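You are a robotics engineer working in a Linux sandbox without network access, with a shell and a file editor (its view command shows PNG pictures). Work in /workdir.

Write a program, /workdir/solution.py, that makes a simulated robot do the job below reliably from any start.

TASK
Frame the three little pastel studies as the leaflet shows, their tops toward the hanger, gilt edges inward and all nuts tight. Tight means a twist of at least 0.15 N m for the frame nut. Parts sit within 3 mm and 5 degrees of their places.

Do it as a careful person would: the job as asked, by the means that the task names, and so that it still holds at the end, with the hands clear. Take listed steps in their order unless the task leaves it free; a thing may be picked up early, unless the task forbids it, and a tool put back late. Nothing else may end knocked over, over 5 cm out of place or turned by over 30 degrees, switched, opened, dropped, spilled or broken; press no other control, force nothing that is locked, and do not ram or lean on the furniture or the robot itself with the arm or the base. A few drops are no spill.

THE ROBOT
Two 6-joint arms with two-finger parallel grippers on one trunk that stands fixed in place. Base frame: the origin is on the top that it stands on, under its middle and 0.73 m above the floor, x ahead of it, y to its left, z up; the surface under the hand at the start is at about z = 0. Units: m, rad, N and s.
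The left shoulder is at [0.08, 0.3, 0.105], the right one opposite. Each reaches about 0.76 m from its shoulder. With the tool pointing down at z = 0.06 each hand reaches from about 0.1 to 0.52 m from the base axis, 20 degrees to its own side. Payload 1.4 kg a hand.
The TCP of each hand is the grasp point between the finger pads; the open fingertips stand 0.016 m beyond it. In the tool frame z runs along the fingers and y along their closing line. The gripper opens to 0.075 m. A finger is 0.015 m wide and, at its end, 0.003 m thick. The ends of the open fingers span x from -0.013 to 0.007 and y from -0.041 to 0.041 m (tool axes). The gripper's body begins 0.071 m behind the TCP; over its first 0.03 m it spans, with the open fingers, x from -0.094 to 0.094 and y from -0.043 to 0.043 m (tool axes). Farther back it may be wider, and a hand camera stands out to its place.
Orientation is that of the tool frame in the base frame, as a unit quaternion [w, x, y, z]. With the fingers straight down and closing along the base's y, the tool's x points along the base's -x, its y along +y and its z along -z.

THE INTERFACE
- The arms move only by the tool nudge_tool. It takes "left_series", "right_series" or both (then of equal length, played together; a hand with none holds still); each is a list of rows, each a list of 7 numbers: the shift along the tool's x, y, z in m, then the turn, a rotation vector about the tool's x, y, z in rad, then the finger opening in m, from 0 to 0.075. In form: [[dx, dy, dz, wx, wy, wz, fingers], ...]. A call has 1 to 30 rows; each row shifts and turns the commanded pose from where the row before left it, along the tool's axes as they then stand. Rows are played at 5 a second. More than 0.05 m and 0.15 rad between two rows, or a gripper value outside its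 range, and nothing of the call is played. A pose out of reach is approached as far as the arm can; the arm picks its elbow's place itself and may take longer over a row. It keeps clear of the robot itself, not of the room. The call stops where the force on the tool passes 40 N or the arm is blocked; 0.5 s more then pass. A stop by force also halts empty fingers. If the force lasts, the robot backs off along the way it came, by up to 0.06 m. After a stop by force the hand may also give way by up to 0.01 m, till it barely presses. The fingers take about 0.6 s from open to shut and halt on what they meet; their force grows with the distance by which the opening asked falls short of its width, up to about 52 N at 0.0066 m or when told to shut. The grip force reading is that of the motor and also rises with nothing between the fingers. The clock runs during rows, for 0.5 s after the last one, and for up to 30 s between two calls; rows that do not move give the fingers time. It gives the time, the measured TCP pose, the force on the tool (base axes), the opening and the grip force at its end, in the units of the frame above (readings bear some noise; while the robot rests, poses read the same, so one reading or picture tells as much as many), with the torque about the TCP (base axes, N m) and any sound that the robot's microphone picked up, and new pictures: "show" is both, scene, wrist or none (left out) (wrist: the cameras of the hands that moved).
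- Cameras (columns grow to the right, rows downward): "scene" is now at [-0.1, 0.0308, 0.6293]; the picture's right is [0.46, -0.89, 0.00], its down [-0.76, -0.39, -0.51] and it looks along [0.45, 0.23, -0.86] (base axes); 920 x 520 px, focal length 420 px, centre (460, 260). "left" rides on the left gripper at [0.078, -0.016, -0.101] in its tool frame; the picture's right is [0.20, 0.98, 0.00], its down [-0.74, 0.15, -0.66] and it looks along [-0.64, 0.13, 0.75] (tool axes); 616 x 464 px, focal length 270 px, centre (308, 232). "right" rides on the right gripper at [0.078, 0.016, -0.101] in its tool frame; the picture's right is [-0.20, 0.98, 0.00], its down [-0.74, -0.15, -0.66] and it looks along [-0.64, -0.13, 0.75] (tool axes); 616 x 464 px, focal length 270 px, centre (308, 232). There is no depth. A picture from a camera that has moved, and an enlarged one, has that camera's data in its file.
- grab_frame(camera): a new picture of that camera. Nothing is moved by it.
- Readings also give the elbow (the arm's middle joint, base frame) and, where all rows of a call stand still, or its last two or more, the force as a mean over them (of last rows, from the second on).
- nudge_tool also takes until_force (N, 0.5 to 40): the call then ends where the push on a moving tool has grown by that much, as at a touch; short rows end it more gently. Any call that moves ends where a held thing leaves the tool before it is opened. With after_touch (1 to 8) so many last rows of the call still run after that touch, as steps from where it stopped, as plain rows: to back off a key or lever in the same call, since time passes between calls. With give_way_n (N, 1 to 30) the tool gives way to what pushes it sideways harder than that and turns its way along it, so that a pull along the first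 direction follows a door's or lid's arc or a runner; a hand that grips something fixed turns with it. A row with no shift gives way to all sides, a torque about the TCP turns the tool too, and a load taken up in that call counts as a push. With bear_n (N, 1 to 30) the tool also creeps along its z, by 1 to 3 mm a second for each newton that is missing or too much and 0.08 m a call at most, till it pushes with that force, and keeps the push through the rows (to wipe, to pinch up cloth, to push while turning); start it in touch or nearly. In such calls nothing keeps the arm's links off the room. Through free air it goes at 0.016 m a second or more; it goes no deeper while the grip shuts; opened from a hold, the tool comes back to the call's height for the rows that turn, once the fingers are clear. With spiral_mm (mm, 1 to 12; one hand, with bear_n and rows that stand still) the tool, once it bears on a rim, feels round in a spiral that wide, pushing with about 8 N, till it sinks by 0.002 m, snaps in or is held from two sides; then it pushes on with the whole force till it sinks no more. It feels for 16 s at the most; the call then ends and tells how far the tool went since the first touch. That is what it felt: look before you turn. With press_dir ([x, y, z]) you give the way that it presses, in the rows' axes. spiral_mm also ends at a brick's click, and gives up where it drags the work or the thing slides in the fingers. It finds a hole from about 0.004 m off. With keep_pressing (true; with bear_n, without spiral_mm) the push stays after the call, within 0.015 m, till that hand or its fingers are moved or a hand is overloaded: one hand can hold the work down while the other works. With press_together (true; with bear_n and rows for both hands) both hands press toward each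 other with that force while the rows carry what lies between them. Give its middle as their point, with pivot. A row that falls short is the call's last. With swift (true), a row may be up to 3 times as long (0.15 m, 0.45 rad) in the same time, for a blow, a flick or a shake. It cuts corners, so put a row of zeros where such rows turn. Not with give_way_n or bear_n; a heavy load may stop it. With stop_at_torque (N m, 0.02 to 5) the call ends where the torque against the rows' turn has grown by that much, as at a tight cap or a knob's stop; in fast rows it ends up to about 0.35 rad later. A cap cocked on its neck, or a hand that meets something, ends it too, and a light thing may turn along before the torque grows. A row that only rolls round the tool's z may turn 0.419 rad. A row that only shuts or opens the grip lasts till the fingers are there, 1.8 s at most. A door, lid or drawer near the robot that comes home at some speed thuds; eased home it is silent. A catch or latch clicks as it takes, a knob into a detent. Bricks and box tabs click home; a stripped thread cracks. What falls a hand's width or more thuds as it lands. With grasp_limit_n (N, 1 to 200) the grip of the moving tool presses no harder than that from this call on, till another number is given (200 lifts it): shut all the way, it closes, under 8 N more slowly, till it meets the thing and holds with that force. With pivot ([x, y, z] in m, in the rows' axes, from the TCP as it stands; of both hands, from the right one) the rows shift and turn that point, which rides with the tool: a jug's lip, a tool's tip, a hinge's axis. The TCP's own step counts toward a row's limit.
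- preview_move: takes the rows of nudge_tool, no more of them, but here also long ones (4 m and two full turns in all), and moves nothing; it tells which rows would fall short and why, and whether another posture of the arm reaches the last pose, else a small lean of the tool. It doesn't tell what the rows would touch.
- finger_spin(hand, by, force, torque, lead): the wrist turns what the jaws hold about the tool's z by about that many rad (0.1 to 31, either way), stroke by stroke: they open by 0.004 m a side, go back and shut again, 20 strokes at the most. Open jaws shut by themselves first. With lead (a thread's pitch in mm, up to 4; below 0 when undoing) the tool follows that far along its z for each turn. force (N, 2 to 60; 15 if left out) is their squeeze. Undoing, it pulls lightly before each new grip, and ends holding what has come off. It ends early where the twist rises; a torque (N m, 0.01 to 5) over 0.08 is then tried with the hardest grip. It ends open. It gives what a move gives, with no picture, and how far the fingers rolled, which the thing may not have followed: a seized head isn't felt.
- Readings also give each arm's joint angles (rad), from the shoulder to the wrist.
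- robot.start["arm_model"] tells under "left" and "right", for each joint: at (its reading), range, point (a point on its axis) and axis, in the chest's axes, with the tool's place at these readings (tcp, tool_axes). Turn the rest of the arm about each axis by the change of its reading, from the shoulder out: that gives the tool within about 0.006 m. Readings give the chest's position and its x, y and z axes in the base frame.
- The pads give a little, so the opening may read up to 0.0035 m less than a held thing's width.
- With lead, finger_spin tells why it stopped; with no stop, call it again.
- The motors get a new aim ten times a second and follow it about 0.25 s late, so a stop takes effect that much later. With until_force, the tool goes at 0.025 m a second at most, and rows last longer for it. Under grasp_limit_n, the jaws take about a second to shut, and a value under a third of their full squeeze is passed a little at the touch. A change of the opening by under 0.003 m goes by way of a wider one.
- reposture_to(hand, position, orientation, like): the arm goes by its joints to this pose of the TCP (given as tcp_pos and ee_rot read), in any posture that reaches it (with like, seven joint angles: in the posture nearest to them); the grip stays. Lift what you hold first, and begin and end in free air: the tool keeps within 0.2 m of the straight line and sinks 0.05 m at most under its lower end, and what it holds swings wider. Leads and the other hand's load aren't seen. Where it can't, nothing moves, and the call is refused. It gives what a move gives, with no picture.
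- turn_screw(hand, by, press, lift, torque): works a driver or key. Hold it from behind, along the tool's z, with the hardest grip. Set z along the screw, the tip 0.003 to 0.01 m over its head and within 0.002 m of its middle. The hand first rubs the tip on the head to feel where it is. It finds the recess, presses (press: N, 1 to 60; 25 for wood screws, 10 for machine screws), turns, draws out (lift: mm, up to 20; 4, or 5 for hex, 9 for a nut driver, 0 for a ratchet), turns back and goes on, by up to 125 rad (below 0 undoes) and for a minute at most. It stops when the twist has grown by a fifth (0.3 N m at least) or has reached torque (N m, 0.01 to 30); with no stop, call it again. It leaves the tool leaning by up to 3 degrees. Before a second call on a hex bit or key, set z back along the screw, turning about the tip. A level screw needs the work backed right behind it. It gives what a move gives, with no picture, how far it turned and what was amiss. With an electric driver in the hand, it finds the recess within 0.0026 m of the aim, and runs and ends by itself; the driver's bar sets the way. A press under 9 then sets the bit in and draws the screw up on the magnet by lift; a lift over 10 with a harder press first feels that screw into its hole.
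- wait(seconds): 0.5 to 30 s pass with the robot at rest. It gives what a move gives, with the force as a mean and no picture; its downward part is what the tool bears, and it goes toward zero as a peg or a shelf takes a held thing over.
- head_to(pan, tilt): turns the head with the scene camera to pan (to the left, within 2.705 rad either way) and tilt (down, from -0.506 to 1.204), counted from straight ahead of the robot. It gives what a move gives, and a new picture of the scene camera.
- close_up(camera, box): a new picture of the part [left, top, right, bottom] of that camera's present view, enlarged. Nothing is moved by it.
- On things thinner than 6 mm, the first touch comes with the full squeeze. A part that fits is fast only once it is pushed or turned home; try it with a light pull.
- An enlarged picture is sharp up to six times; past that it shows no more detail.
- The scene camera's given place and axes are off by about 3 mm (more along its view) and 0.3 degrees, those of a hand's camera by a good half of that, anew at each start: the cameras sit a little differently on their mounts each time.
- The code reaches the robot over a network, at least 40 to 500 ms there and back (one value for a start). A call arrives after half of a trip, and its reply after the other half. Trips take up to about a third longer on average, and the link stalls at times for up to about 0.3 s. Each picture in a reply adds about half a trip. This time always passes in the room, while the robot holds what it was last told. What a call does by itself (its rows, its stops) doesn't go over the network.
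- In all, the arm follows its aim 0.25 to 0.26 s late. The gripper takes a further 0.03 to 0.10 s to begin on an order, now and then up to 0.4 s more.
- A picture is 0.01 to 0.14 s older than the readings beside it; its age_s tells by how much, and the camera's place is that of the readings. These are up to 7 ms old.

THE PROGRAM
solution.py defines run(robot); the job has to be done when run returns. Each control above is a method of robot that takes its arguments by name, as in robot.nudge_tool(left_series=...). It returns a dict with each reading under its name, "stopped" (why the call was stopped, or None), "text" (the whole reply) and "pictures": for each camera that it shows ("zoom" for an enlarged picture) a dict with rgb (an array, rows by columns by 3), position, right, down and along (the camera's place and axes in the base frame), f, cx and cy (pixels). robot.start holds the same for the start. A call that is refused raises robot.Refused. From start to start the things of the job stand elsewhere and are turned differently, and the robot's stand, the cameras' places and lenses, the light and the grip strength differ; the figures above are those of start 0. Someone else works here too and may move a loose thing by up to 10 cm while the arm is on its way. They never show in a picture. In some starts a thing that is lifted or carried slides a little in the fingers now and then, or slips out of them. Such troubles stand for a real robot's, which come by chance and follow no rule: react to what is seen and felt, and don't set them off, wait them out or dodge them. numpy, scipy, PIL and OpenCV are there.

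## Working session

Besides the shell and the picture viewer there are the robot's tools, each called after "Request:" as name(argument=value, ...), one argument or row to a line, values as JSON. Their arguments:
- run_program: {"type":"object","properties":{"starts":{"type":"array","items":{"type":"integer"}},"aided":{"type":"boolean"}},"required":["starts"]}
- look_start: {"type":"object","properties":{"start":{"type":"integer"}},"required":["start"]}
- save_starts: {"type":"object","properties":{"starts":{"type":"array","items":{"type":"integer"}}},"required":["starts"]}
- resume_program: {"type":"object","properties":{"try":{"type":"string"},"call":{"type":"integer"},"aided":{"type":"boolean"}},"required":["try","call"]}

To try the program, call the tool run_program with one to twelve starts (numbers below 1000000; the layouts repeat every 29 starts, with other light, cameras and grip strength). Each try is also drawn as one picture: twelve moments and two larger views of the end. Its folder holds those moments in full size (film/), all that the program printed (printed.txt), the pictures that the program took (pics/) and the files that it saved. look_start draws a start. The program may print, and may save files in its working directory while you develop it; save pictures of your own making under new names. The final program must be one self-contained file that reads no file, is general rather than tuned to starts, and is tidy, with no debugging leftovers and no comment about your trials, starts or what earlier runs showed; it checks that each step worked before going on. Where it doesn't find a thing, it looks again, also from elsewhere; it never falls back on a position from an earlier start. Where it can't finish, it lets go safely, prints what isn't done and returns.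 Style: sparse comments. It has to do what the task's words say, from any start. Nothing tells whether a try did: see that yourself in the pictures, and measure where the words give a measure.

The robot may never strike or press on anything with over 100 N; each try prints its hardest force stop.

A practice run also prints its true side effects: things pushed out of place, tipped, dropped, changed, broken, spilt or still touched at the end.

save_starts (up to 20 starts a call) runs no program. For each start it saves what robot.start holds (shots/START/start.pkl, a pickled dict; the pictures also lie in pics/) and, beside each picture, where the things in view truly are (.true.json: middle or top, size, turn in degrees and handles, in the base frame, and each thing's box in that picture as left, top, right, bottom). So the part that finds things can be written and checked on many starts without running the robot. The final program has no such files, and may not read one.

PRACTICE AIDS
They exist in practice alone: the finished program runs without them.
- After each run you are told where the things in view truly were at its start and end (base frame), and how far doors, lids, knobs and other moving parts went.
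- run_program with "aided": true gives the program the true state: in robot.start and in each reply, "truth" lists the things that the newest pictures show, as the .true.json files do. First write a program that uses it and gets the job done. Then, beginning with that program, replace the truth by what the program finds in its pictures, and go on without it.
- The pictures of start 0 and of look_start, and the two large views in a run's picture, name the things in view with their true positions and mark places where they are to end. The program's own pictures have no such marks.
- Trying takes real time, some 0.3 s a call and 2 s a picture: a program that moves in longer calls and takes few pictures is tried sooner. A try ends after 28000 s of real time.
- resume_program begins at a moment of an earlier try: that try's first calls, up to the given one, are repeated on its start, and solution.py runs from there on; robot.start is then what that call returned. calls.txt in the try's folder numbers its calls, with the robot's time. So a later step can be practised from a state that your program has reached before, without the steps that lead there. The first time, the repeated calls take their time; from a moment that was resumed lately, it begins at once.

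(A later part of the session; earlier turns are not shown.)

```bash
cd /workdir; cat src/d_arm.py src/e_room.py src/f_find.py src/g_hand.py
```

```text
# ---------------------------------------------------------------- the arm's geometry

JOINTS = [0, 1, 3, 4, 5, 6]


def spin(axis, a):
    """Rotations by the angles a about a coordinate axis."""
    a = np.asarray(a, float)
    i, j = (axis + 1) % 3, (axis + 2) % 3
    R = np.zeros(a.shape + (3, 3))
    R[..., axis, axis] = 1
    R[..., i, i] = R[..., j, j] = np.cos(a)
    R[..., j, i], R[..., i, j] = np.sin(a), -np.sin(a)
    return R


class Chain:
    """Closed-form kinematics, for one pose or for arrays of them."""

    def __init__(self, start):
        model = start['arm_model']['left']
        at, points = np.array(model['at'])[JOINTS], np.array(model['point'])[JOINTS]
        self.low, self.high = np.array(model['range'])[JOINTS].T
        self.foot = np.r_[points[0, :2], points[1, 2]] + start['chest position']
        self.hip = norm(points[1, :2] - points[0, :2])
        self.upper, self.fore = norm(points[2] - points[1]), norm(points[3] - points[2])
        self.bend = np.arccos((points[3, 2] - points[2, 2]) / self.fore) - at[1] - at[2]
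        link = spin(2, -at[0]) @ spin(1, at[1:4].sum()) @ UP
        self.wrist = (points[4] - points[3]) @ link
        self.hand = np.array(model['tool_axes']) @ (model['tcp'] - points[3] - self.wrist * link) * [1, 0, 1]

    def points(self, q):
        """Shoulder, elbow, wrist bend and wrist centre."""
        q = np.asarray(q, float)
        out = spin(2, -q[..., 0])[..., 0]
        slopes = (np.pi / 2 + 0 * q[..., 1], q[..., 1], q[..., 1] + q[..., 2] + self.bend, q[..., 1:4].sum(-1))
        links = [length * (np.sin(a)[..., None] * out + np.cos(a)[..., None] * UP)
                 for length, a in zip((self.hip, self.upper, self.fore, self.wrist), slopes)]
        return self.foot + np.cumsum(links, 0)

    def pose(self, q):
        q = np.asarray(q, float)
        M = np.zeros(q.shape[:-1] + (4, 4))
        R = spin(2, -q[..., 0]) @ spin(1, q[..., 1:4].sum(-1)) @ spin(0, np.pi / 2 - q[..., 4]) @ spin(2, -q[..., 5])
        M[..., :3, :3], M[..., :3, 3], M[..., 3, 3] = R, self.points(q)[3] + R @ self.hand, 1
        return M

    def joints(self, M):
        """The angles for M, and by how much the arm could still stretch (below zero: out of reach)."""
        R = M[..., :3, :3]
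        centre = M[..., :3, 3] - R @ self.hand - self.foot
        swing = np.arctan2(centre[..., 1], centre[..., 0])
        R = spin(2, -swing) @ R
        slope = np.arctan2(-R[..., 0, 2], -R[..., 2, 2]) + np.pi
        r = norm(centre[..., :2]) - self.hip - self.wrist * np.sin(slope)
        z = centre[..., 2] - self.wrist * np.cos(slope)
        far = np.hypot(r, z)
        elbow = np.arccos(np.clip((far ** 2 - self.upper ** 2 - self.fore ** 2) / (2 * self.upper * self.fore), -1, 1))
        lift = np.arctan2(r, z) - np.arctan2(self.fore * np.sin(elbow), self.upper + self.fore * np.cos(elbow))
        elbow = elbow - self.bend
        q = np.stack([-swing, lift, elbow, slope - lift - elbow, np.pi / 2 + np.arcsin(np.clip(R[..., 1, 2], -1, 1)),
                      -np.arctan2(R[..., 1, 0], R[..., 1, 1])], -1)
        return q, self.upper + self.fore - far

    def stretch(self, q):
        elbow = np.maximum(q[..., 2] + self.bend, 0)
        return self.upper + self.fore - np.sqrt(self.upper ** 2 + self.fore ** 2 + 2 * self.upper * self.fore * np.cos(elbow))

    def room(self, q):
        """The angle that is left to the nearest stop."""
        return np.minimum(q - self.low, self.high - q).min(-1)
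# ---------------------------------------------------------------- clearances

def skin(solids, step):
    """Points spread over the faces of the solids."""
    points = []
    for solid in solids:
        for a, b, c in solid.corners[ConvexHull(solid.corners).simplices]:
            n = int(max(norm(b - a), norm(c - a), norm(c - b)) / step * 1.5) + 1
            points += [a + ((b - a) * i + (c - a) * j) / n for i in range(n + 1) for j in range(n + 1 - i)]
    points = np.vstack([s.corners for s in solids] + [points])
    corners = sum(len(s.corners) for s in solids)
    first = np.unique(np.rint(points / step), axis=0, return_index=True)[1]
    return points[np.union1d(first, np.arange(corners))]


@functools.lru_cache(None)
def hand_skin(opening_mm):
    """The finger ends, and the rest of the hand."""
    wedges = skin(fingers(opening_mm * MM)[:2], 5 * MM)
    near = wedges[:, 2] > -15 * MM
    return wedges[near], np.vstack([wedges[~near][::2], skin(fingers(opening_mm * MM)[2:] + [PALM, LENS, STRUT, WRIST], 12 * MM)])


@functools.lru_cache(None)
def part_skin(shape):
    return skin(shape.solids, 8 * MM)


def spread_over(poses, X):
    """The points X as carried by each of the poses."""
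    return X @ np.swapaxes(poses[..., :3, :3], -1, -2) + poses[..., None, :3, 3]


class Relief:
    """The height of everything on the table, widened by a small and by a large margin."""
    CELL, CORNER, SIZE = 2 * MM, np.array([-0.15, -0.35]), (620, 520)

    def __init__(self, bodies, foot):
        top = np.full(self.SIZE, MAT, np.float32)
        for b in bodies:
            for solid in b.shape.solids:
                self.stamp(top, b.pose, solid)
        self.stamp(top, flat(*foot[:2], 0), post(0, 0, 42, (0, 100), 12))
        disc = lambda n: cv2.getStructuringElement(cv2.MORPH_ELLIPSE, (n, n))
        self.fine, self.wide = cv2.dilate(top, disc(3)), cv2.dilate(top, disc(9))

    def stamp(self, top, pose, solid):
        corners = carry(pose, solid.corners)
        cells = np.rint((corners[:, :2] - self.CORNER) / self.CELL).astype(np.int32)
        low, high = np.maximum(cells.min(0), 0), np.minimum(cells.max(0) + 1, self.SIZE)
        if (high <= low).any():
            return
        mask = np.zeros(high - low, np.uint8)
        cv2.fillConvexPoly(mask, cv2.convexHull(np.ascontiguousarray((cells - low)[:, ::-1], np.int32)), 1)
        x, y = np.meshgrid(*(np.arange(low[k], high[k]) * self.CELL + self.CORNER[k] for k in (0, 1)), indexing='ij')
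        height = np.full(mask.shape, corners[:, 2].max())
        for n, d in zip(solid.planes[:, :3] @ pose[:3, :3].T, solid.planes[:, 3]):
            if n[2] > 0.3:
                height = np.minimum(height, (n @ pose[:3, 3] - d - n[0] * x - n[1] * y) / n[2])
        area = top[low[0]:high[0], low[1]:high[1]]
        np.maximum(area, height * mask, out=area, casting='unsafe')

    def above(self, X, wide=True):
        """How far the lowest of the points X (last but one axis) is over the relief."""
        cells = np.clip(((X[..., :2] - self.CORNER) / self.CELL + 0.5).astype(int), 0, np.array(self.SIZE) - 1)
        return (X[..., 2] - (self.wide if wide else self.fine)[cells[..., 0], cells[..., 1]]).min(-1)

    def hand(self, poses, opening):
        """The clearances of the finger ends and of the rest of the hand."""
        tips, rest = hand_skin(int(round(opening / MM)))
        return self.above(spread_over(poses, tips), False), self.above(spread_over(poses, rest))
# ---------------------------------------------------------------- finding parts anywhere on the table

# Mean colours of each study in five bands from its top down, in percent of the back's white.
PAINTINGS = {'hill': [[64, 74, 96], [73, 77, 92], [59, 62, 65], [77, 79, 56], [80, 80, 56]],
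             'birch': [[100, 84, 54], [101, 84, 52], [80, 72, 56], [69, 62, 56], [80, 57, 42]],
             'pear': [[50, 43, 54], [50, 44, 54], [63, 61, 50], [89, 90, 78], [95, 94, 100]]}
BANDS = np.array([[[x, y, 15] for x in (-18, -6, 6, 18)] for y in (-34, -17, 0, 17, 34)]) * MM
TABLE = (0.06, 0.9), (-0.18, 0.44)


class Overhead:
    """The views as seen from straight above, level by level."""
    CELL, TURNS, PAD = 2 * MM, 16, 140

    def __init__(self, views, bodies):
        self.views, self.levels, self.maps = views, {}, {}
        self.axes = [np.arange(a, b, self.CELL) for a, b in TABLE]
        self.grid = np.stack(np.meshgrid(*self.axes, indexing='ij'), -1)
        self.bodies = bodies

    def level(self, z):
        """Colours on the plane at height z, and where they are known."""
        if z not in self.levels:
            X = np.dstack([self.grid, np.full(self.grid.shape[:2], z)])
            rgb, known = np.zeros(X.shape, np.float32), np.zeros(X.shape[:2], bool)
            for view in sorted(self.views, key=lambda v: -v.f):
                new = view.inside(X) & ~known
                rgb[new] = np.mean([view.colours(view.project(X + [a, b, 0])) for a in both(0.5 * MM)
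                                    for b in both(0.5 * MM)], 0)[new]
                known |= new
            coarse = X[::2, ::2].reshape(-1, 3)
            open_ = np.any([v.clear(coarse, self.bodies) for v in self.views], 0).reshape(X[::2, ::2].shape[:2])
            self.levels[z] = rgb, known & open_.repeat(2, 0).repeat(2, 1)[:len(X), :X.shape[1]]
        return self.levels[z]

    def edges(self, z, colour, k):
        """Per cell, 0 to 100: how clearly colour rises near it in the direction k."""
        key = z, tuple(colour), k
        if key not in self.maps:
            rgb, known = self.level(z)
            tone, a = rgb @ colour.astype(np.float32), k * 2 * np.pi / self.TURNS
            gx, gy = np.gradient(tone)
            rise = np.maximum(gx * np.cos(a) + gy * np.sin(a) - 0.8 * np.abs(gy * np.cos(a) - gx * np.sin(a)), 0)
            near = cv2.dilate(np.where(known, 100 * rise / (rise + 6), 0).astype(np.uint8), np.ones((3, 3)))
            self.maps[key] = np.pad(np.where(known, near, 25), self.PAD)
        return self.maps[key]

    def window(self, padded, p):
        i, j = np.rint(p[:2] / self.CELL).astype(int) + self.PAD
        return padded[i:i + self.grid.shape[0], j:j + self.grid.shape[1]]

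    def edge_score(self, shape, z, yaw):
        use = shape.colour.any(1) & (np.abs(shape.along[:, 2]) < 0.1) & (shape.n1[:, 2] + shape.n2[:, 2] >= 0)
        use &= (shape.p[:, 2] > 3.5 * MM) | (shape is GLAZING) | (shape is LEAFLET)
        index = np.flatnonzero(use)
        R, total = about_z(yaw), np.zeros(self.grid.shape[:2], np.float32)
        index = index[::len(index) // 90 + 1]
        for i in index:
            inward = R @ shape.inward[i]
            k = int(round(np.arctan2(inward[1], inward[0]) / (2 * np.pi) * self.TURNS)) % self.TURNS
            total += self.window(self.edges(round(z + shape.p[i, 2], 3), shape.colour[i], k), R @ shape.p[i])
        return total / len(index) / 100

    def paint_score(self, name, white, z, yaw):
        key = 'paint', z
        if key not in self.maps:
            rgb = cv2.GaussianBlur(self.level(round(z + STUDY.size[2], 3))[0], (0, 0), 2) * np.float32(100 / white)
            self.maps[key] = np.pad(rgb, ((self.PAD,) * 2, (self.PAD,) * 2, (0, 0)))
        misfit = 0
        for band, colour in zip(BANDS @ about_z(yaw).T, np.float32(PAINTINGS[name])):
            misfit = misfit + np.square(sum(self.window(self.maps[key], p) for p in band) / len(band) - colour)
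        return 1 - np.sqrt(misfit.sum(2) / 15) / 30

    def peaks(self, score, z, step, turns, count):
        """The best poses by score(yaw), no two of them alike."""
        found = []
        for yaw in np.arange(0, turns, step):
            s = score(yaw)
            i, j = np.nonzero((s == cv2.dilate(s, np.ones((7, 7)))) & (s > 0.3))
            found += [(s[i[k], j[k]], *self.grid[i[k], j[k]], yaw) for k in np.argsort(-s[i, j])[:count]]
        kept = []
        for s, x, y, yaw in sorted(found, reverse=True):
            if len(kept) < count and all(np.hypot(x - a, y - b) > 10 * MM or abs(wrap(yaw - c)) > 25 * DEG for a, b, c in kept):
                kept.append((x, y, yaw))
        return [flat(x, y, z, yaw) for x, y, yaw in kept]

    def guesses(self, body, z, white, count):
        shape = body.shape
        if shape is STUDY:
            return self.peaks(lambda yaw: self.paint_score(body.name, white, z, yaw), z, 10 * DEG, 2 * np.pi, count)
        turns = 0.01 if shape is NUT else np.pi if shape in (LONG_SPACER, SHORT_SPACER, GLAZING) else 2 * np.pi
        return self.peaks(lambda yaw: self.edge_score(shape, z, yaw), z, 8 * MM / shape.size[0], turns, count)


def colour_at(views, X, bodies):
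    """The median colour of those points X that some view shows."""
    colours = [v.colours(v.project(X))[v.clear(X, bodies)] for v in views]
    colours = np.vstack(colours)
    return np.median(colours, 0) if len(colours) else None


def overlap(a, b):
    """The share of the smaller body's skin that lies inside the other."""
    a, b = sorted((a, b), key=lambda body: body.shape.size.prod())
    X = carry(inv(b.pose) @ a.pose, part_skin(a.shape))
    return np.any([solid.distance(X) < 1 * MM for solid in b.shape.solids], 0).mean()


def search(overhead, body, others, heights, white=None, count=8):
    """Poses of body that the views bear out, the most convincing first."""
    found = []
    for z in heights:
        for pose in overhead.guesses(body, z, white, count):
            trial = Body(body.shape, pose, body.name)
            if any(overlap(trial, b) > 0.3 for b in others):
                continue
            reach = (14 if body.shape in (STUDY, LEAFLET) else 6) * MM
            fit(overhead.views, [trial], others + [trial], {trial: lying(reach / 2, reach / body.shape.size[0], 1.5 * MM)},
                reach, 300)
            if trial.support > 0.6 and trial.seen > 0.12 * body.shape.weight.sum():
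                found.append(trial)
    return sorted(found, key=lambda b: -b.support * b.seen / (b.seen + 10))
# ---------------------------------------------------------------- knowing and moving the hand

class Trouble(Exception):
    pass


def gaps(A, B):
    """gap for arrays of poses that differ little."""
    R = B[..., :3, :3] @ np.swapaxes(A[..., :3, :3], -1, -2)
    skew = (R - np.swapaxes(R, -1, -2))[..., [2, 0, 1], [1, 2, 0]] / 2
    return np.concatenate([B[..., :3, 3] - A[..., :3, 3], skew], -1)


class Calibration:
    """Learns where the hand truly is from its camera: joint offsets, a shift, and the camera's seat."""
    SIGMA = np.r_[np.array([1, 1.5, 1.5, 3.5, 3, 3]) * DEG, [20 * MM] * 3, [1.5 * MM] * 3, [0.2 * DEG] * 3]

    def __init__(self, chain, q):
        self.chain, self.x = chain, np.zeros(15)
        self.looks, self.miss = [], np.zeros(6)
        self.learn(q, chain.pose(q), loose(2.5 * MM, 30 * DEG))

    def model(self, x, q):
        M = self.chain.pose(q + x[:6])
        M[..., :3, 3] += x[6:9]
        return M @ frame(turn(x[12:]), x[9:12])

    def slopes(self, q):
        M = self.model(self.x, q)
        return np.stack([gaps(M, self.model(self.x + step, q)) for step in np.eye(15) * 1e-5], -1) / 1e-5

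    def learn(self, q, pose, cov):
        self.looks.append((q, pose, np.linalg.inv(cov + loose(0.6 * MM, 0.15 * DEG))))
        qs, poses, weights = (np.array(column) for column in zip(*self.looks))
        crowd = np.exp(-norm(qs[:, None] - qs) ** 2 / 0.01).sum(1)
        for _ in range(4):
            J, miss = self.slopes(qs), gaps(self.model(self.x, qs), poses)
            surprise = np.einsum('ni,nij,nj->n', miss, weights, miss)
            W = weights / (crowd * np.sqrt(1 + surprise / 12))[:, None, None]
            self.cov = np.linalg.inv(np.einsum('nia,nij,njb->ab', J, W, J, optimize=True) + np.diag(self.SIGMA ** -2))
            self.x = self.x + self.cov @ (np.einsum('nia,nij,nj->a', J, W, miss, optimize=True) - self.x / self.SIGMA ** 2)
        self.miss = gap(self.model(self.x, q), pose)

    def near_miss(self, q):
        """What the model missed at the last look, as far as it still holds at q."""
        return self.miss * np.exp(-norm(q - self.looks[-1][0]) ** 2 / 0.5)

    def pose(self, q):
        return moved(self.model(self.x, q), self.near_miss(q))

    def doubt(self, q):
        J = self.slopes(q)
        return 2 * J @ self.cov @ J.T + loose(1.5 * MM, 0.4 * DEG)

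    def solve(self, M):
        M = M @ inv(frame(turn(self.x[12:]), self.x[9:12]))
        M[..., :3, 3] -= self.x[6:9]
        q, stretch = self.chain.joints(M)
        return q - self.x[:6], np.minimum(stretch, self.chain.stretch(q - self.x[:6]))

    def joints(self, M):
        return self.solve(moved(M, -self.near_miss(self.solve(M)[0])))[0]

    def ease(self, M):
        """For poses M: 1 well within reach, 0 at its limit, below 0 beyond."""
        q, stretch = self.solve(M)
        room = np.minimum(self.chain.room(q), self.chain.room(q + self.x[:6]))
        return np.minimum(np.minimum((room - 2.5 * DEG) / (12 * DEG), (stretch - 4 * MM) / (25 * MM)), 1)


class Hand:
    """The left arm. Its poses are true ones; q are joint angles as the motors read them."""

    def __init__(self, robot):
        self.robot, self.chain = robot, Chain(robot.start)
        self.note(robot.start)
        self.rebase()
        self.body, self.opening = Body(None, self.command, 'hand'), 75 * MM
        self.calibration = Calibration(self.chain, self.q)
        self.lens = inv(self.body.pose) @ camera_pose(robot.start['pictures']['left'])

    @property
    def pose(self):
        return self.body.pose

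    def note(self, reply):
        read = self.chain.pose(np.array(reply['left_joint angles'])[JOINTS])
        read[:3, 3] = reply['left_tcp_pos']
        self.q = self.chain.joints(read)[0]
        self.width, self.force = reply['left_grip_width'], np.array(reply['left_force'])
        self.torque = np.array(reply['left_ft_torque'])

    def update(self, reply):
        self.note(reply)
        self.body.pose = self.calibration.pose(self.q)
        return reply

    def play(self, path, opening=None, step=35 * MM, still=0, **options):
        """Commands the joint angles of path one after the other; returns why it stopped, if it did."""
        if opening is not None:
            self.opening = float(np.clip(opening, 0, 75 * MM))
        aims = [self.aim]
        for q in path:
            line = self.chain.pose(np.linspace(aims[-1], q, 9))
            d = gaps(line[:-1], line[1:])
            count = int(8 * max(norm(d[:, :3]).max() / step, norm(d[:, 3:]).max() / 0.125)) + 1
            aims += list(np.linspace(aims[-1], q, count + 1)[1:])
        aims += aims[-1:] * still
        for k in range(1, len(aims), 30):
            rows = []
            for self.aim in aims[k:k + 30]:
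                M = inv(self.command) @ self.chain.pose(self.aim)
                row = np.r_[M[:3, 3], turn_of(M[:3, :3]), self.opening].round(4)
                self.command = self.command @ frame(turn(row[3:6]), row[:3])
                rows.append(row.tolist())
            reply = self.update(self.robot.nudge_tool(left_series=rows, **options))
            if reply['stopped'] or 'out of reach' in reply['text']:
                self.rebase()
                return reply['stopped'] or 'out of reach'

    def rebase(self):
        self.aim, self.command, self.trim = self.q, self.chain.pose(self.q), np.zeros(6)

    def must(self, path, opening=None, **options):
        stop = self.play(path, opening, **options)
        if stop:
            raise Trouble(f'the arm stopped: {stop}')

    def go(self, poses, opening=None, **options):
        self.must([self.calibration.joints(M) + self.trim for M in poses], opening, **options)

    def grip(self, opening, **options):
        self.must([], opening, still=1, **options)

    def settle(self, goal, marks, tolerance, rise=0.0, calls=9):
        """Sinks by rise onto goal in short steps, trimming the aim till the points marks (in the hand) are there."""
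        for k in range(calls):
            left = max(rise - (k + 1) * 2 * MM, 0)
            q = self.calibration.joints(raised(goal, left))
            self.must([q + self.trim], step=10 * MM)
            self.trim = np.clip(self.trim + 0.6 * (q - self.q), -3 * DEG, 3 * DEG)
            miss = carry(self.pose, marks) - carry(goal, marks)
            if not left and norm(miss[:, :2]).max() < tolerance and np.abs(miss[:, 2]).max() < tolerance + 1 * MM:
                break
        return norm(miss[:, :2]).max()

    def lumps(self):
        """What of the arm may stand in a camera's way."""
        centres = self.chain.points(self.q + self.calibration.x[:6])
        ball = np.vstack([np.eye(3), -np.eye(3), unit(np.array(list(itertools.product(both(1), repeat=3)), float))])
        links = [Solid(np.vstack([a + ra * ball, b + rb * ball])) for a, b, ra, rb in
                 zip(centres, centres[1:], (0.05, 0.065, 0.05), (0.065, 0.05, 0.05))]
        return [(self.body, fingers(self.width) + [PALM, LENS, STRUT, WRIST], 6 * MM), (Body(None, np.eye(4)), links, 0.01)]
```

```bash
cd /workdir; cat src/h_bench.py src/i_plan.py src/j_job.py; cat dev/fake.py dev/mont.py
```

```text
# ---------------------------------------------------------------- keeping track of the table

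KIT = [(BACK, '')] + [(shape, '') for shape in (LONG_SPACER, LONG_MOULDING, SHORT_MOULDING, SHORT_SPACER) for _ in range(2)]
KIT += [(STUDY, name) for name in PAINTINGS] + [(GLAZING, '')] + [(NUT, '')] * 4
HEAD_VIEWS = [(0.25, 0.85), (0.1, 0.75), (0.45, 0.95)]
WHITE_SPOTS = np.array([[x, y, BOARD] for x in (-108, -37, 37, 108) for y in range(-50, 51, 10)]) * MM


class Bench:
    """Where everything is, as the head's and the hand's camera tell."""

    def __init__(self, robot):
        self.robot, self.hand = robot, Hand(robot)
        self.parts = [Body(shape, None, name) for shape, name in KIT]
        self.back, self.leaflet, self.rest = self.parts[0], Body(LEAFLET, None), Body(REST, None)
        self.head, self.wide, self.white, self.held = None, None, None, None

    def known(self, without=()):
        return [b for b in self.parts + [self.leaflet, self.rest] if b.local is not None and b not in without]

    def relief(self, *without):
        return Relief([b for b in self.known() if not any(b.rides(w) for w in without if w)], self.hand.chain.foot)

    def turn_head(self, pan, tilt):
        picture = self.robot.head_to(pan=pan, tilt=tilt)['pictures']['scene']
        self.head = Body(None, camera_pose(picture), 'head')
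        self.wide = View(picture, self.head)

    def zoom(self, X, margin=12 * MM):
        """An enlarged picture of the points X by the head's camera."""
        uv = self.wide.project(np.vstack([X + margin * d for d in np.vstack([np.eye(3), -np.eye(3)])]))
        size = np.array(self.wide.rgb.shape[1::-1])
        half = size / 2 * np.clip((np.ptp(uv, axis=0) / size).max(), 1 / 6, 1)
        centre = np.clip((uv.min(0) + uv.max(0)) / 2, half, size - half)
        reply = self.robot.close_up(camera='scene', box=[int(v) for v in np.r_[centre - half, centre + half]])
        return View(reply['pictures']['zoom'], self.head, blockers=self.hand.lumps())

    def wrist_view(self, picture=None):
        picture = picture or self.robot.grab_frame(camera='left')['pictures']['left']
        hand = self.hand
        return View(picture, hand.body, hand.lens, [(hand.body, fingers(hand.width) + [PALM], 3 * MM)])

    def tiles(self):
        (near, far), sides = TABLE
        cuts = np.linspace(near + 0.04, far - 0.02, 4)
        return [self.zoom(np.array([[x, y * 0.85, 0.02] for x in ends for y in sides])) for ends in zip(cuts, cuts[1:])]

    def find(self, views, wanted):
        """Searches the whole table for the bodies wanted; returns those that it doesn't find."""
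        for b in wanted:
            b.parent = b.local = None
        overhead = Overhead(views, [b for b in [self.leaflet] if b.local is not None])
        for (shape, name), group in itertools.groupby(wanted, lambda b: (b.shape, b.name)):
            group = list(group)
            if shape is STUDY and self.white is None:
                continue
            height = MAT + REST.size[2] * (shape is GLAZING)
            for trial in search(overhead, group[0], self.known([self.rest]), [height], self.white, 6 + 2 * len(group)):
                if group and all(overlap(trial, b) < 0.3 for b in self.known([self.rest])):
                    group.pop(0).pose = trial.pose
            if shape is BACK and not group:
                self.white = colour_at(views, carry(self.back.pose, WHITE_SPOTS), [])
        return [b for b in wanted if b.local is None]

    def first_survey(self):
        start_q, start_view = self.hand.q, self.wrist_view(self.robot.start['pictures']['left'])
        self.hand.play([np.r_[-1.0, start_q[1:]]])
        for pan, tilt in HEAD_VIEWS:
            self.turn_head(pan, tilt)
            views = self.tiles()
            missing = self.find([self.wide], [self.leaflet]) + self.find(views, self.parts)
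            if not missing:
                break
        else:
            raise Trouble('not found: ' + ', '.join(b.name for b in missing))
        for b in self.parts:
            b.local[2, 3] = MAT + REST.size[2] * (b.shape is GLAZING)
        priors = {b: lying(6 * MM, 2 * DEG) for b in self.parts}
        fit(views, self.parts, self.known(), {self.head: loose(4 * MM, 0.35 * DEG), **priors}, 5 * MM)
        fit([self.wide], [self.leaflet], [self.leaflet], {self.leaflet: lying(6 * MM, 1 * DEG)}, 12 * MM, 200)
        self.rest.pose = raised(next(b for b in self.parts if b.shape is GLAZING).pose, -REST.size[2])
        q, self.hand.q = self.hand.q, start_q
        self.look(views=[start_view])
        self.hand.q = q
        self.hand.body.pose = self.hand.calibration.pose(q)

    def look(self, free=None, views=None):
        """Fits the hand, and the bodies in free {body: covariance}, to a picture by the hand's camera."""
        hand, free = self.hand, free or {}
        views = views or [self.wrist_view()]
        parts = [b for b in self.known() if b in self.parts]
        doubt = hand.calibration.doubt(hand.q)
        hand.body.pose = hand.calibration.pose(hand.q)
        reach = np.clip(3 * np.sqrt(doubt[:3, :3].trace() / 3 + doubt[3:, 3:].trace() * 0.003), 6 * MM, 35 * MM)
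        cov = fit(views, parts, self.known(), {hand.body: doubt, **free}, reach, int(reach / MM) ** 2 * 5)
        still = [b for b in parts if not b.rides(hand.body)]
        seen = sum(b.seen for b in still)
        support = sum(b.support * b.seen for b in still) / max(seen, 1e-6)
        if support > 0.65 and seen > 25:
            hand.calibration.learn(hand.q, hand.pose, cov[:6, :6])
        hand.body.pose = hand.calibration.pose(hand.q)
        return support, cov
# ---------------------------------------------------------------- where parts go and how to hold them

DOWN = np.diag([-1.0, 1.0, -1.0])
FINGER_END = np.array([[6, 0, 17], [-3, 0, 17], [-14, 0, 2]]) * MM
PAD = np.array([0, 0, 10 * MM])
BACK_OFF = frame(None, [0, 0, -32 * MM])


class Slot:
    """A place on the back. entry is the height over it at which the part first meets its guide."""

    def __init__(self, stage, shape, x, y, z, yaw, entry, name=''):
        self.stage, self.shape, self.name, self.entry = stage, shape, name or shape.name, entry * MM
        turns = (0, 180) if shape in (LONG_SPACER, SHORT_SPACER, GLAZING) else (0,)
        self.poses = [flat(x * MM, y * MM, z * MM, (yaw + t) * DEG) for t in turns]
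        self.part = None


def make_slots():
    slots = [Slot(0, STUDY, x, 0, BOARD - POCKET_DEPTH, 0, POCKET_DEPTH, name) for name, x in POCKETS.items()]
    slots += [Slot(1, LONG_SPACER, 0, y, BOARD, 0, STUD_TOP - BOARD) for y in both(68)]
    slots += [Slot(2, SHORT_SPACER, x, 0, BOARD, 90, 18) for x in both(125)]
    slots += [Slot(3, GLAZING, 0, 0, 30, 0, STUD_TOP - 30)]
    slots += [Slot(4, LONG_MOULDING, 0, y, 33, 180 * (y > 0), STUD_TOP - 33) for y in both(68)]
    slots += [Slot(5, SHORT_MOULDING, x, 0, 33, np.sign(x) * 90, STUD_TOP - 40) for x in both(125)]
    return slots + [Slot(6, NUT, x, y, 47, 0, STUD_TOP - 47) for x, y in STUDS]


def girth(shape):
    return shape.size[{STUDY: 0, GLAZING: 2}.get(shape, 1)]


def marks_of(shape):
    """The points of a part that have to meet their places."""
    return shape.holes if len(shape.holes) else shape.corners[shape.corners[:, 2] == 0]


def straddle(shape, yaw, along, pitch, roll=0.0):
    """The hand across a part, with the lower finger's end just over the part's underside."""
    R = spin(0, roll) @ spin(1, pitch) @ DOWN
    lowest = (FINGER_END @ R.T)[:, 2].min() - abs(np.sin(roll)) * girth(shape) / 2
    p = np.array([along, 0, 0]) - R @ PAD
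    p[2] = (4.5 * MM if shape in (STUDY, NUT) else 3 * MM) - lowest - abs(roll) * 15 * MM
    return flat(0, 0, 0, yaw) @ frame(R, p)


@functools.lru_cache(None)
def grips(shape, dragging=False):
    """Hand poses in the part's frame, and what speaks against each."""
    if shape is STUDY:
        options = [(yaw, 0, pitch, roll) for yaw in (90, 270) for pitch in (-10, 0, 10) for roll in range(-12, 13, 3)]
    elif shape is NUT:
        options = [(yaw, 0, pitch, 0) for yaw in range(0, 360, 15) for pitch in (range(-40, 41, 10) if dragging else [0])]
    else:
        reach = shape.size[0] / MM / 2 - (10 if shape in (LONG_SPACER, SHORT_SPACER) else 37)
        reach = reach if dragging else min(reach, 40)
        options = [(yaw, along, pitch, 0) for yaw in (0, 180) for along in np.linspace(-reach, reach, 11 if dragging else 7)
                   for pitch in range(-40, 41, 5)]
    poses = [straddle(shape, yaw * DEG, along * MM, pitch * DEG, roll * DEG) for yaw, along, pitch, roll in options]
    return np.array(poses), np.array([(along / (150 if dragging else 40)) ** 2 + (pitch / 25) ** 2 + abs(roll) / 8
                                      for _, along, pitch, roll in options])


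def tipped(goal, angle):
    """A study's pose with one corner lowest, to be slid into its pocket's corner; and that way, in base axes."""
    corner = np.array([-np.sign(angle), 1, 0]) * STUDY.size / 2
    pose = goal @ swung(np.eye(4), [-2.5 * DEG, -angle, 0], corner)
    return pose, goal[:3, :3] @ np.sign(corner)


def goals_of(slot, back):
    """The poses in which a part may be let go at slot, and what speaks against each."""
    if slot.shape is STUDY:
        return [(tipped(back @ slot.poses[0], s * a * DEG)[0], (a - 4) / 20) for a in range(4, 33, 4) for s in both(1)]
    return [(back @ M, 0.0) for M in slot.poses]


class Planner:
    def __init__(self, bench):
        self.bench, self.hand, self.ease = bench, bench.hand, bench.hand.calibration.ease

    def fits(self, relief, poses, opening):
        tips, rest = relief.hand(poses, opening)
        return (tips > -0.5 * MM) & (rest > 3 * MM)

    def opening_for(self, relief, pose, shape):
        """The widest sensible opening with which the hand gets to pose, or None."""
        for spare in (18 * MM, 12 * MM, 7 * MM):
            opening = min(girth(shape) + spare, 75 * MM)
            if self.fits(relief, np.array([pose, pose @ BACK_OFF]), opening).all():
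                return opening

    def grip_for(self, shape, pose, goals, rise, relief):
        """The best way to take a part from pose to one of the goals: cost, grip and goal; or None.

        relief() gives the table without the part."""
        held, costs = grips(shape)
        picks = pose @ held
        taking = np.minimum(self.ease(picks), self.ease(picks @ BACK_OFF))
        held, costs, picks, taking = (v[taking > 0] for v in (held, costs, picks, taking))
        if not len(held):
            return None
        places = np.array([goal for goal, _ in goals])[:, None] @ held
        ease = np.minimum(np.minimum(self.ease(places), self.ease(raised(places, rise))), taking)
        total = np.where(ease > 0, costs + np.array([[c] for _, c in goals]) + 2 * (1 - ease) ** 2, np.inf)
        order = np.argsort(total, axis=None)[:min(40, np.isfinite(total).sum())]
        room = relief() if len(order) else None
        for g, k in zip(*np.unravel_index(order, total.shape)):
            if self.opening_for(room, picks[k], shape) and self.fits(room, places[g, k], girth(shape) + 6 * MM):
                return total[g, k], held[k], goals[g][0]

    def lifted(self, q, height):
        """The angles nearest to q that have the hand at least that high."""
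        calibration, chain = self.hand.calibration, self.hand.chain
        M = calibration.model(calibration.x, q)
        M[2, 3] = max(M[2, 3], height)
        for _ in range(6):
            q, stretch = calibration.solve(M)
            M[:2, 3] -= unit(M[:2, 3] - chain.foot[:2]) * max(8 * MM - stretch, 0)
        return np.clip(q, chain.low + 2 * DEG, chain.high - 2 * DEG)

    def headroom(self, relief, a, b, opening, load, wide):
        """The least clearance of hand and load between the angles a and b."""
        calibration = self.hand.calibration
        poses = calibration.model(calibration.x, np.linspace(a, b, int(norm(b - a) / 0.035) + 2))
        tips, rest = hand_skin(int(round(opening / MM)))
        near = tips if load is None else np.vstack([tips, carry(load.local, part_skin(load.shape))])
        return min(relief.above(spread_over(poses, near), wide).min(), relief.above(spread_over(poses, rest)).min())

    def route(self, goal, opening):
        """Joint angles that lead over everything to the angles goal, as low as is safe."""
        load, start = self.bench.held, self.hand.q
        relief, best = self.bench.relief(load), (-np.inf, None)
        middle = self.hand.calibration.solve(frame(DOWN, self.hand.chain.foot + [0.28, -0.03, 0]))[0]
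        middle[5] = (start[5] + goal[5]) / 2
        for detour in ([], [middle]):
            for height in np.arange(0.04, 0.2, 0.012):
                path = [start] + [self.lifted(q, height) for q in [start] + detour + [goal]] + [goal]
                ends = min(self.headroom(relief, a, b, opening, load, False) for a, b in (path[:2], path[-2:]))
                room = min(self.headroom(relief, a, b, opening, load, True) for a, b in zip(path[1:-2], path[2:-1]))
                room = min(room - 10 * MM, ends + 1 * MM)
                if room > 0:
                    return path[1:]
                best = max(best, (room, path[1:]), key=lambda r: r[0])
        if best[0] < -12 * MM:
            raise Trouble('no free way')
        return best[1]
# ---------------------------------------------------------------- the job

class Job:
    def __init__(self, robot):
        self.bench = Bench(robot)
        self.hand, self.plan, self.slots = self.bench.hand, Planner(self.bench), make_slots()

    def travel(self, goal, opening=None):
        hand = self.hand
        hand.trim = np.zeros(6)
        wide = hand.width if self.bench.held else max(hand.width, opening or 0)
        hand.must(self.plan.route(hand.calibration.joints(goal), wide), opening, step=(25 if self.bench.held else 40) * MM)

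    def warm_up(self):
        """A few looks from safely high up, to learn the arm's errors."""
        hand = self.hand
        for yaw, pitch, reach in ((0, 0, 0.3), (-80, 0, 0.27), (0, 25, 0.45), (80, 0, 0.35)):
            spot = np.r_[hand.chain.foot[:2] + reach * np.array([0.97, -0.24]), 0.125]
            q = hand.calibration.joints(frame(spin(2, yaw * DEG) @ spin(1, -pitch * DEG) @ DOWN, spot))
            hand.must([np.clip(q, hand.chain.low + 2 * DEG, hand.chain.high - 2 * DEG)])
            self.bench.look()

    def take(self, part, grip, load=None):
        """Shuts the fingers on part; load is what then comes along."""
        bench, hand, load = self.bench, self.hand, load or part
        opening = self.plan.opening_for(bench.relief(part), part.pose @ grip, part.shape)
        if not opening:
            raise Trouble(f'no room for the fingers at the {part.name}')
        self.travel(part.pose @ grip @ BACK_OFF, opening)
        bench.look({load: lying(2 * MM, 1 * DEG)})
        if part.support < 0.55:
            raise Trouble(f'the {part.name} is not where it was')
        goal = part.pose @ grip
        hand.go(between(hand.pose, raised(goal, 4 * MM)), step=10 * MM)
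        hand.settle(goal, PAD[None], 1.2 * MM, 4 * MM, 5)
        hand.grip(0)
        log('grip', part.name, hand.width, fd(gap(goal, hand.pose)))
        if abs(hand.width - girth(part.shape) + 1 * MM) > 4 * MM:
            raise Trouble(f'missed the {part.name}')
        across = part.pose[:3, 0 if part.shape is STUDY else 1]
        if part.shape is not NUT:
            axis = np.cross(across, hand.pose[:3, 1]) * np.sign(across @ hand.pose[:3, 1])
            load.pose = swung(load.pose, axis, carry(hand.pose, PAD))
        middle = carry(inv(hand.pose) @ part.pose, UP * part.shape.size[2] / 2)
        if part is load:
            load.pose = moved(load.pose, -hand.pose[:3, 1] * middle[1] * 0.5)
        load.attach(hand.body)
        bench.held = load

    def let_go(self, part, spare=7 * MM):
        """Opens the fingers and draws them out."""
        bench, hand = self.bench, self.hand
        if bench.held:
            bench.held.attach(None)
            bench.held = None
        hand.grip(girth(part.shape) + spare)
        hand.go(between(hand.pose, hand.pose @ BACK_OFF), step=12 * MM)

    def inspect(self, slot, doubt=1.0):
        """Measures the held part against the back with both cameras."""
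        bench, part = self.bench, self.bench.held
        spots = np.vstack([carry(part.pose, part.shape.corners), carry(bench.back.pose @ slot.poses[0], part.shape.corners)])
        views = [bench.wrist_view(), bench.zoom(spots)]
        for scale in (doubt, 4):
            before = part.local
            support, cov = bench.look({bench.back: lying(0.7 * MM * scale, 0.3 * DEG * scale),
                                       part: loose(2 * MM * scale, 2 * DEG * scale)}, views)
            if part.support > 0.65 and support > 0.65:
                return
            part.local = before
        raise Trouble(f'lost sight of the {part.name} in the hand')

    def hand_for(self, pose):
        return pose @ inv(self.bench.held.local)

    def bring_over(self, slot, place, height, tolerance):
        """Brings the held part to that height over the pose place, which is given in the back's frame."""
        bench, hand, part = self.bench, self.hand, self.bench.held
        over = lambda h: self.hand_for(raised(bench.back.pose @ place, height + h))
        self.travel(over(8 * MM))
        for attempt in range(4):
            self.inspect(slot, 1.5 if attempt == 0 else 0.6)
            marks = carry(part.local, marks_of(part.shape))
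            miss = carry(hand.pose, marks) - carry(over(0), marks)
            log('over', slot.name, (miss * 1000).round(1).tolist())
            if attempt and norm(miss[:, :2]).max() < 2 * tolerance and np.abs(miss[:, 2]).max() < 2 * MM:
                return
            hand.settle(over(0), marks, tolerance, 0 if attempt else 6 * MM)

    def seat_study(self, slot, goal):
        bench, hand, part = self.bench, self.hand, self.bench.held
        place = inv(bench.back.pose) @ goal
        inward = np.sign(place[:3, 2] * [1, 1, 0])
        start = moved(place, -2 * MM * inward)
        self.bring_over(slot, start, slot.entry + 3 * MM, 0.7 * MM)
        at = lambda M, h: self.hand_for(raised(bench.back.pose @ M, h))
        hand.go([at(start, -1.5 * MM)], step=2 * MM)
        log('down', fd(gap(bench.back.pose @ place, part.pose)), hand.force)
        for push in (2.0, 3.5, 5.0):
            hand.go([at(moved(place, push * MM * inward), -1.5 * MM)], step=1.5 * MM)
            reached = (inv(bench.back.pose) @ part.pose)[:3, 3] - place[:3, 3]
            log('slid', fd(gap(bench.back.pose @ place, part.pose)), hand.force)
            if (reached * inward)[:2].min() > 0.3 * MM:
                break

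    def place(self, slot, part, grip, goal):
        bench, hand = self.bench, self.hand
        place = inv(bench.back.pose) @ goal
        self.take(part, grip)
        hand.go([raised(hand.pose, 12 * MM)], step=8 * MM)
        if part.shape is STUDY:
            self.seat_study(slot, bench.back.pose @ place)
        else:
            self.bring_over(slot, place, slot.entry + 3 * MM, 0.5 * MM)
            at = lambda h: self.hand_for(raised(bench.back.pose @ place, h))
            hand.go([at(slot.entry - 9 * MM)], step=2.5 * MM)
            log('entered', fd(gap(at(slot.entry - 9 * MM), hand.pose)), hand.force)
            self.inspect(slot)
            hand.go(between(hand.pose, at(-2 * MM)), step=5 * MM)
            log('down', fd(gap(at(0), hand.pose)), hand.force)
        self.let_go(part)
        part.pose = bench.back.pose @ min(slot.poses, key=lambda M: norm(gap(M, place)))
        part.attach(bench.back)
        slot.part = part
        nominal = part.local
        spots = carry(bench.back.pose, BACK.corners)
        bench.look({bench.back: lying(2 * MM, 1 * DEG), part: loose(1.5 * MM, 2 * DEG)}, [bench.wrist_view(), bench.zoom(spots)])
        log('SEATED?', slot.name, fd(gap(nominal, part.local)), part.support)
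"""offline: planning from a saved start"""
from lib import *
import lib
lib.log=print
def offline(s=0,x=None):
    class R: start=pickle.load(open(f'/workdir/shots/{s}/start.pkl','rb'))
    job=Job(R); b=job.bench
    t=json.load(open(f'/workdir/shots/{s}/pics/000_scene.true.json'))['things']; B=truth_bodies(t)
    back=B[0].pose
    B.append(Body(NUT,back@flat(-0.235,0.162,0)))
    for p in b.parts:
        o=next(o for o in B if o.shape is p.shape and (p.shape is not STUDY or p.name in o.name)); B.remove(o); p.pose=o.pose
    b.leaflet.pose=back@flat(-0.056,-0.157,0); b.rest.pose=raised(b.parts[12].pose,-0.026)
    if x is not None: b.hand.calibration.x[:len(x)]=x
    return job
import sys,glob
from PIL import Image, ImageDraw
def mont(files,out,cols=2,w=616):
    ims=[Image.open(f).convert('RGB') for f in files]
    ims=[i.resize((w,int(i.height*w/i.width)),Image.LANCZOS) if i.width!=w else i for i in ims]
    h=max(i.height for i in ims); rows=(len(ims)+cols-1)//cols
    M=Image.new('RGB',(w*cols,h*rows))
    for k,(i,f) in enumerate(zip(ims,files)):
        ImageDraw.Draw(i).text((3,3),f.split('/')[-1],fill=(255,0,255)); M.paste(i,(k%cols*w,k//cols*h))
    M.save(out)
if __name__=='__main__':
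    run=glob.glob('/workdir/runs/%s_*'%sys.argv[1])[0] if '_' not in sys.argv[1] else '/workdir/runs/'+sys.argv[1]
    cols=int(sys.argv[2]); w=int(sys.argv[3])
    fs=[]
    for n in sys.argv[4:]:
        fs+=sorted(glob.glob(run+'/pics/%s*.png'%n)) or sorted(glob.glob(run+'/%s*'%n))
    mont(fs,'/tmp/m.png',cols,w)
```

View /workdir/start0/pics/000_scene.png

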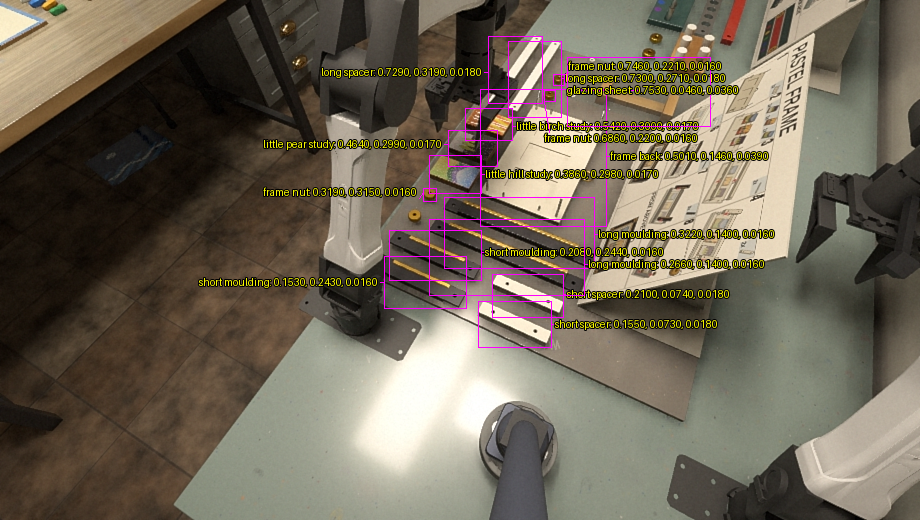

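Request:
run_program(
  starts=[0,6],
  aided=true,
)

```text
start 0: the program ran to its end; ended at 134 s after 87 calls; force stops 0; side effects: none; picture: runs/012_start0/film.png
truly, at the start (base frame, m): frame back middle [0.501, 0.146, 0.039], turned -179.0 degrees; little hill study middle [0.386, 0.298, 0.017], turned -179.0 degrees; little birch study middle [0.542, 0.3, 0.017], turned -179.0 degrees; little pear study middle [0.464, 0.299, 0.017], turned -179.0 degrees; long spacer middle [0.729, 0.319, 0.018], turned -179.0 degrees; short spacer middle [0.21, 0.074, 0.018], turned -89.0 degrees; long moulding middle [0.322, 0.14, 0.016], turned -89.0 degrees; short moulding middle [0.208, 0.244, 0.016], turned -89.0 degrees; long spacer middle [0.73, 0.271, 0.018], turned -179.0 degrees; short spacer middle [0.155, 0.073, 0.018], turned -89.0 degrees; long moulding middle [0.266, 0.14, 0.016], turned -89.0 degrees; short moulding middle [0.153, 0.243, 0.016], turned -89.0 degrees; glazing sheet middle [0.753, 0.046, 0.036], turned -89.0 degrees; frame nut middle [0.746, 0.221, 0.016], turned -179.0 degrees; frame nut middle [0.686, 0.22, 0.016], turned -179.0 degrees; frame nut middle [0.319, 0.315, 0.016], turned -179.0 degrees
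truly, at the end (base frame, m): frame back middle [0.501, 0.146, 0.039], turned -179.0 degrees; little hill study middle [0.575, 0.159, 0.026], turned -179.0 degrees; little birch study middle [0.504, 0.158, 0.027], turned 180.0 degrees; little pear study middle [0.427, 0.158, 0.026], turned -179.0 degrees; long spacer middle [0.729, 0.319, 0.018], turned -179.0 degrees; short spacer middle [0.21, 0.074, 0.018], turned -89.0 degrees; long moulding middle [0.322, 0.14, 0.016], turned -89.0 degrees; short moulding middle [0.208, 0.244, 0.016], turned -89.0 degrees; long spacer middle [0.73, 0.271, 0.018], turned -179.0 degrees; short spacer middle [0.155, 0.073, 0.018], turned -89.0 degrees; long moulding middle [0.266, 0.14, 0.016], turned -89.0 degrees; short moulding middle [0.153, 0.243, 0.016], turned -89.0 degrees; glazing sheet middle [0.753, 0.046, 0.036], turned -89.0 degrees; frame nut middle [0.746, 0.221, 0.016], turned -179.0 degrees; frame nut middle [0.686, 0.22, 0.016], turned -179.0 degrees; frame nut middle [0.319, 0.315, 0.016], turned -179.0 degrees

start 6: the program ran to its end; ended at 104 s after 87 calls; force stops 0; side effects: none; picture: runs/012_start6/film.png
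truly, at the start (base frame, m): frame back middle [0.519, 0.138, 0.039], turned 178.0 degrees; little hill study middle [0.412, 0.295, 0.017], turned 178.0 degrees; little birch study middle [0.568, 0.289, 0.017], turned 178.0 degrees; little pear study middle [0.49, 0.292, 0.017], turned 178.0 degrees; long spacer middle [0.755, 0.298, 0.018], turned 178.0 degrees; short spacer middle [0.224, 0.08, 0.018], turned -92.0 degrees; long moulding middle [0.339, 0.141, 0.016], turned -92.0 degrees; short moulding middle [0.231, 0.25, 0.016], turned -92.0 degrees; long spacer middle [0.753, 0.25, 0.018], turned 178.0 degrees; short spacer middle [0.169, 0.082, 0.018], turned -92.0 degrees; long moulding middle [0.283, 0.143, 0.016], turned -92.0 degrees; short moulding middle [0.176, 0.252, 0.016], turned -92.0 degrees; glazing sheet middle [0.765, 0.025, 0.036], turned -92.0 degrees; frame nut middle [0.766, 0.2, 0.016], turned 178.0 degrees; frame nut middle [0.706, 0.202, 0.016], turned 178.0 degrees; frame nut middle [0.345, 0.316, 0.016], turned 178.0 degrees
truly, at the end (base frame, m): frame back middle [0.519, 0.138, 0.039], turned 178.0 degrees; little hill study middle [0.593, 0.146, 0.026], turned 178.0 degrees; little birch study middle [0.518, 0.15, 0.026], turned 178.0 degrees; little pear study middle [0.445, 0.153, 0.026], turned 178.0 degrees; long spacer middle [0.755, 0.298, 0.018], turned 178.0 degrees; short spacer middle [0.224, 0.08, 0.018], turned -92.0 degrees; long moulding middle [0.339, 0.141, 0.016], turned -92.0 degrees; short moulding middle [0.231, 0.25, 0.016], turned -92.0 degrees; long spacer middle [0.753, 0.25, 0.018], turned 178.0 degrees; short spacer middle [0.169, 0.082, 0.018], turned -92.0 degrees; long moulding middle [0.283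, 0.143, 0.016], turned -92.0 degrees; short moulding middle [0.176, 0.252, 0.016], turned -92.0 degrees; glazing sheet middle [0.765, 0.025, 0.036], turned -92.0 degrees; frame nut middle [0.766, 0.2, 0.016], turned 178.0 degrees; frame nut middle [0.706, 0.202, 0.016], turned 178.0 degrees; frame nut middle [0.345, 0.316, 0.016], turned 178.0 degrees
```

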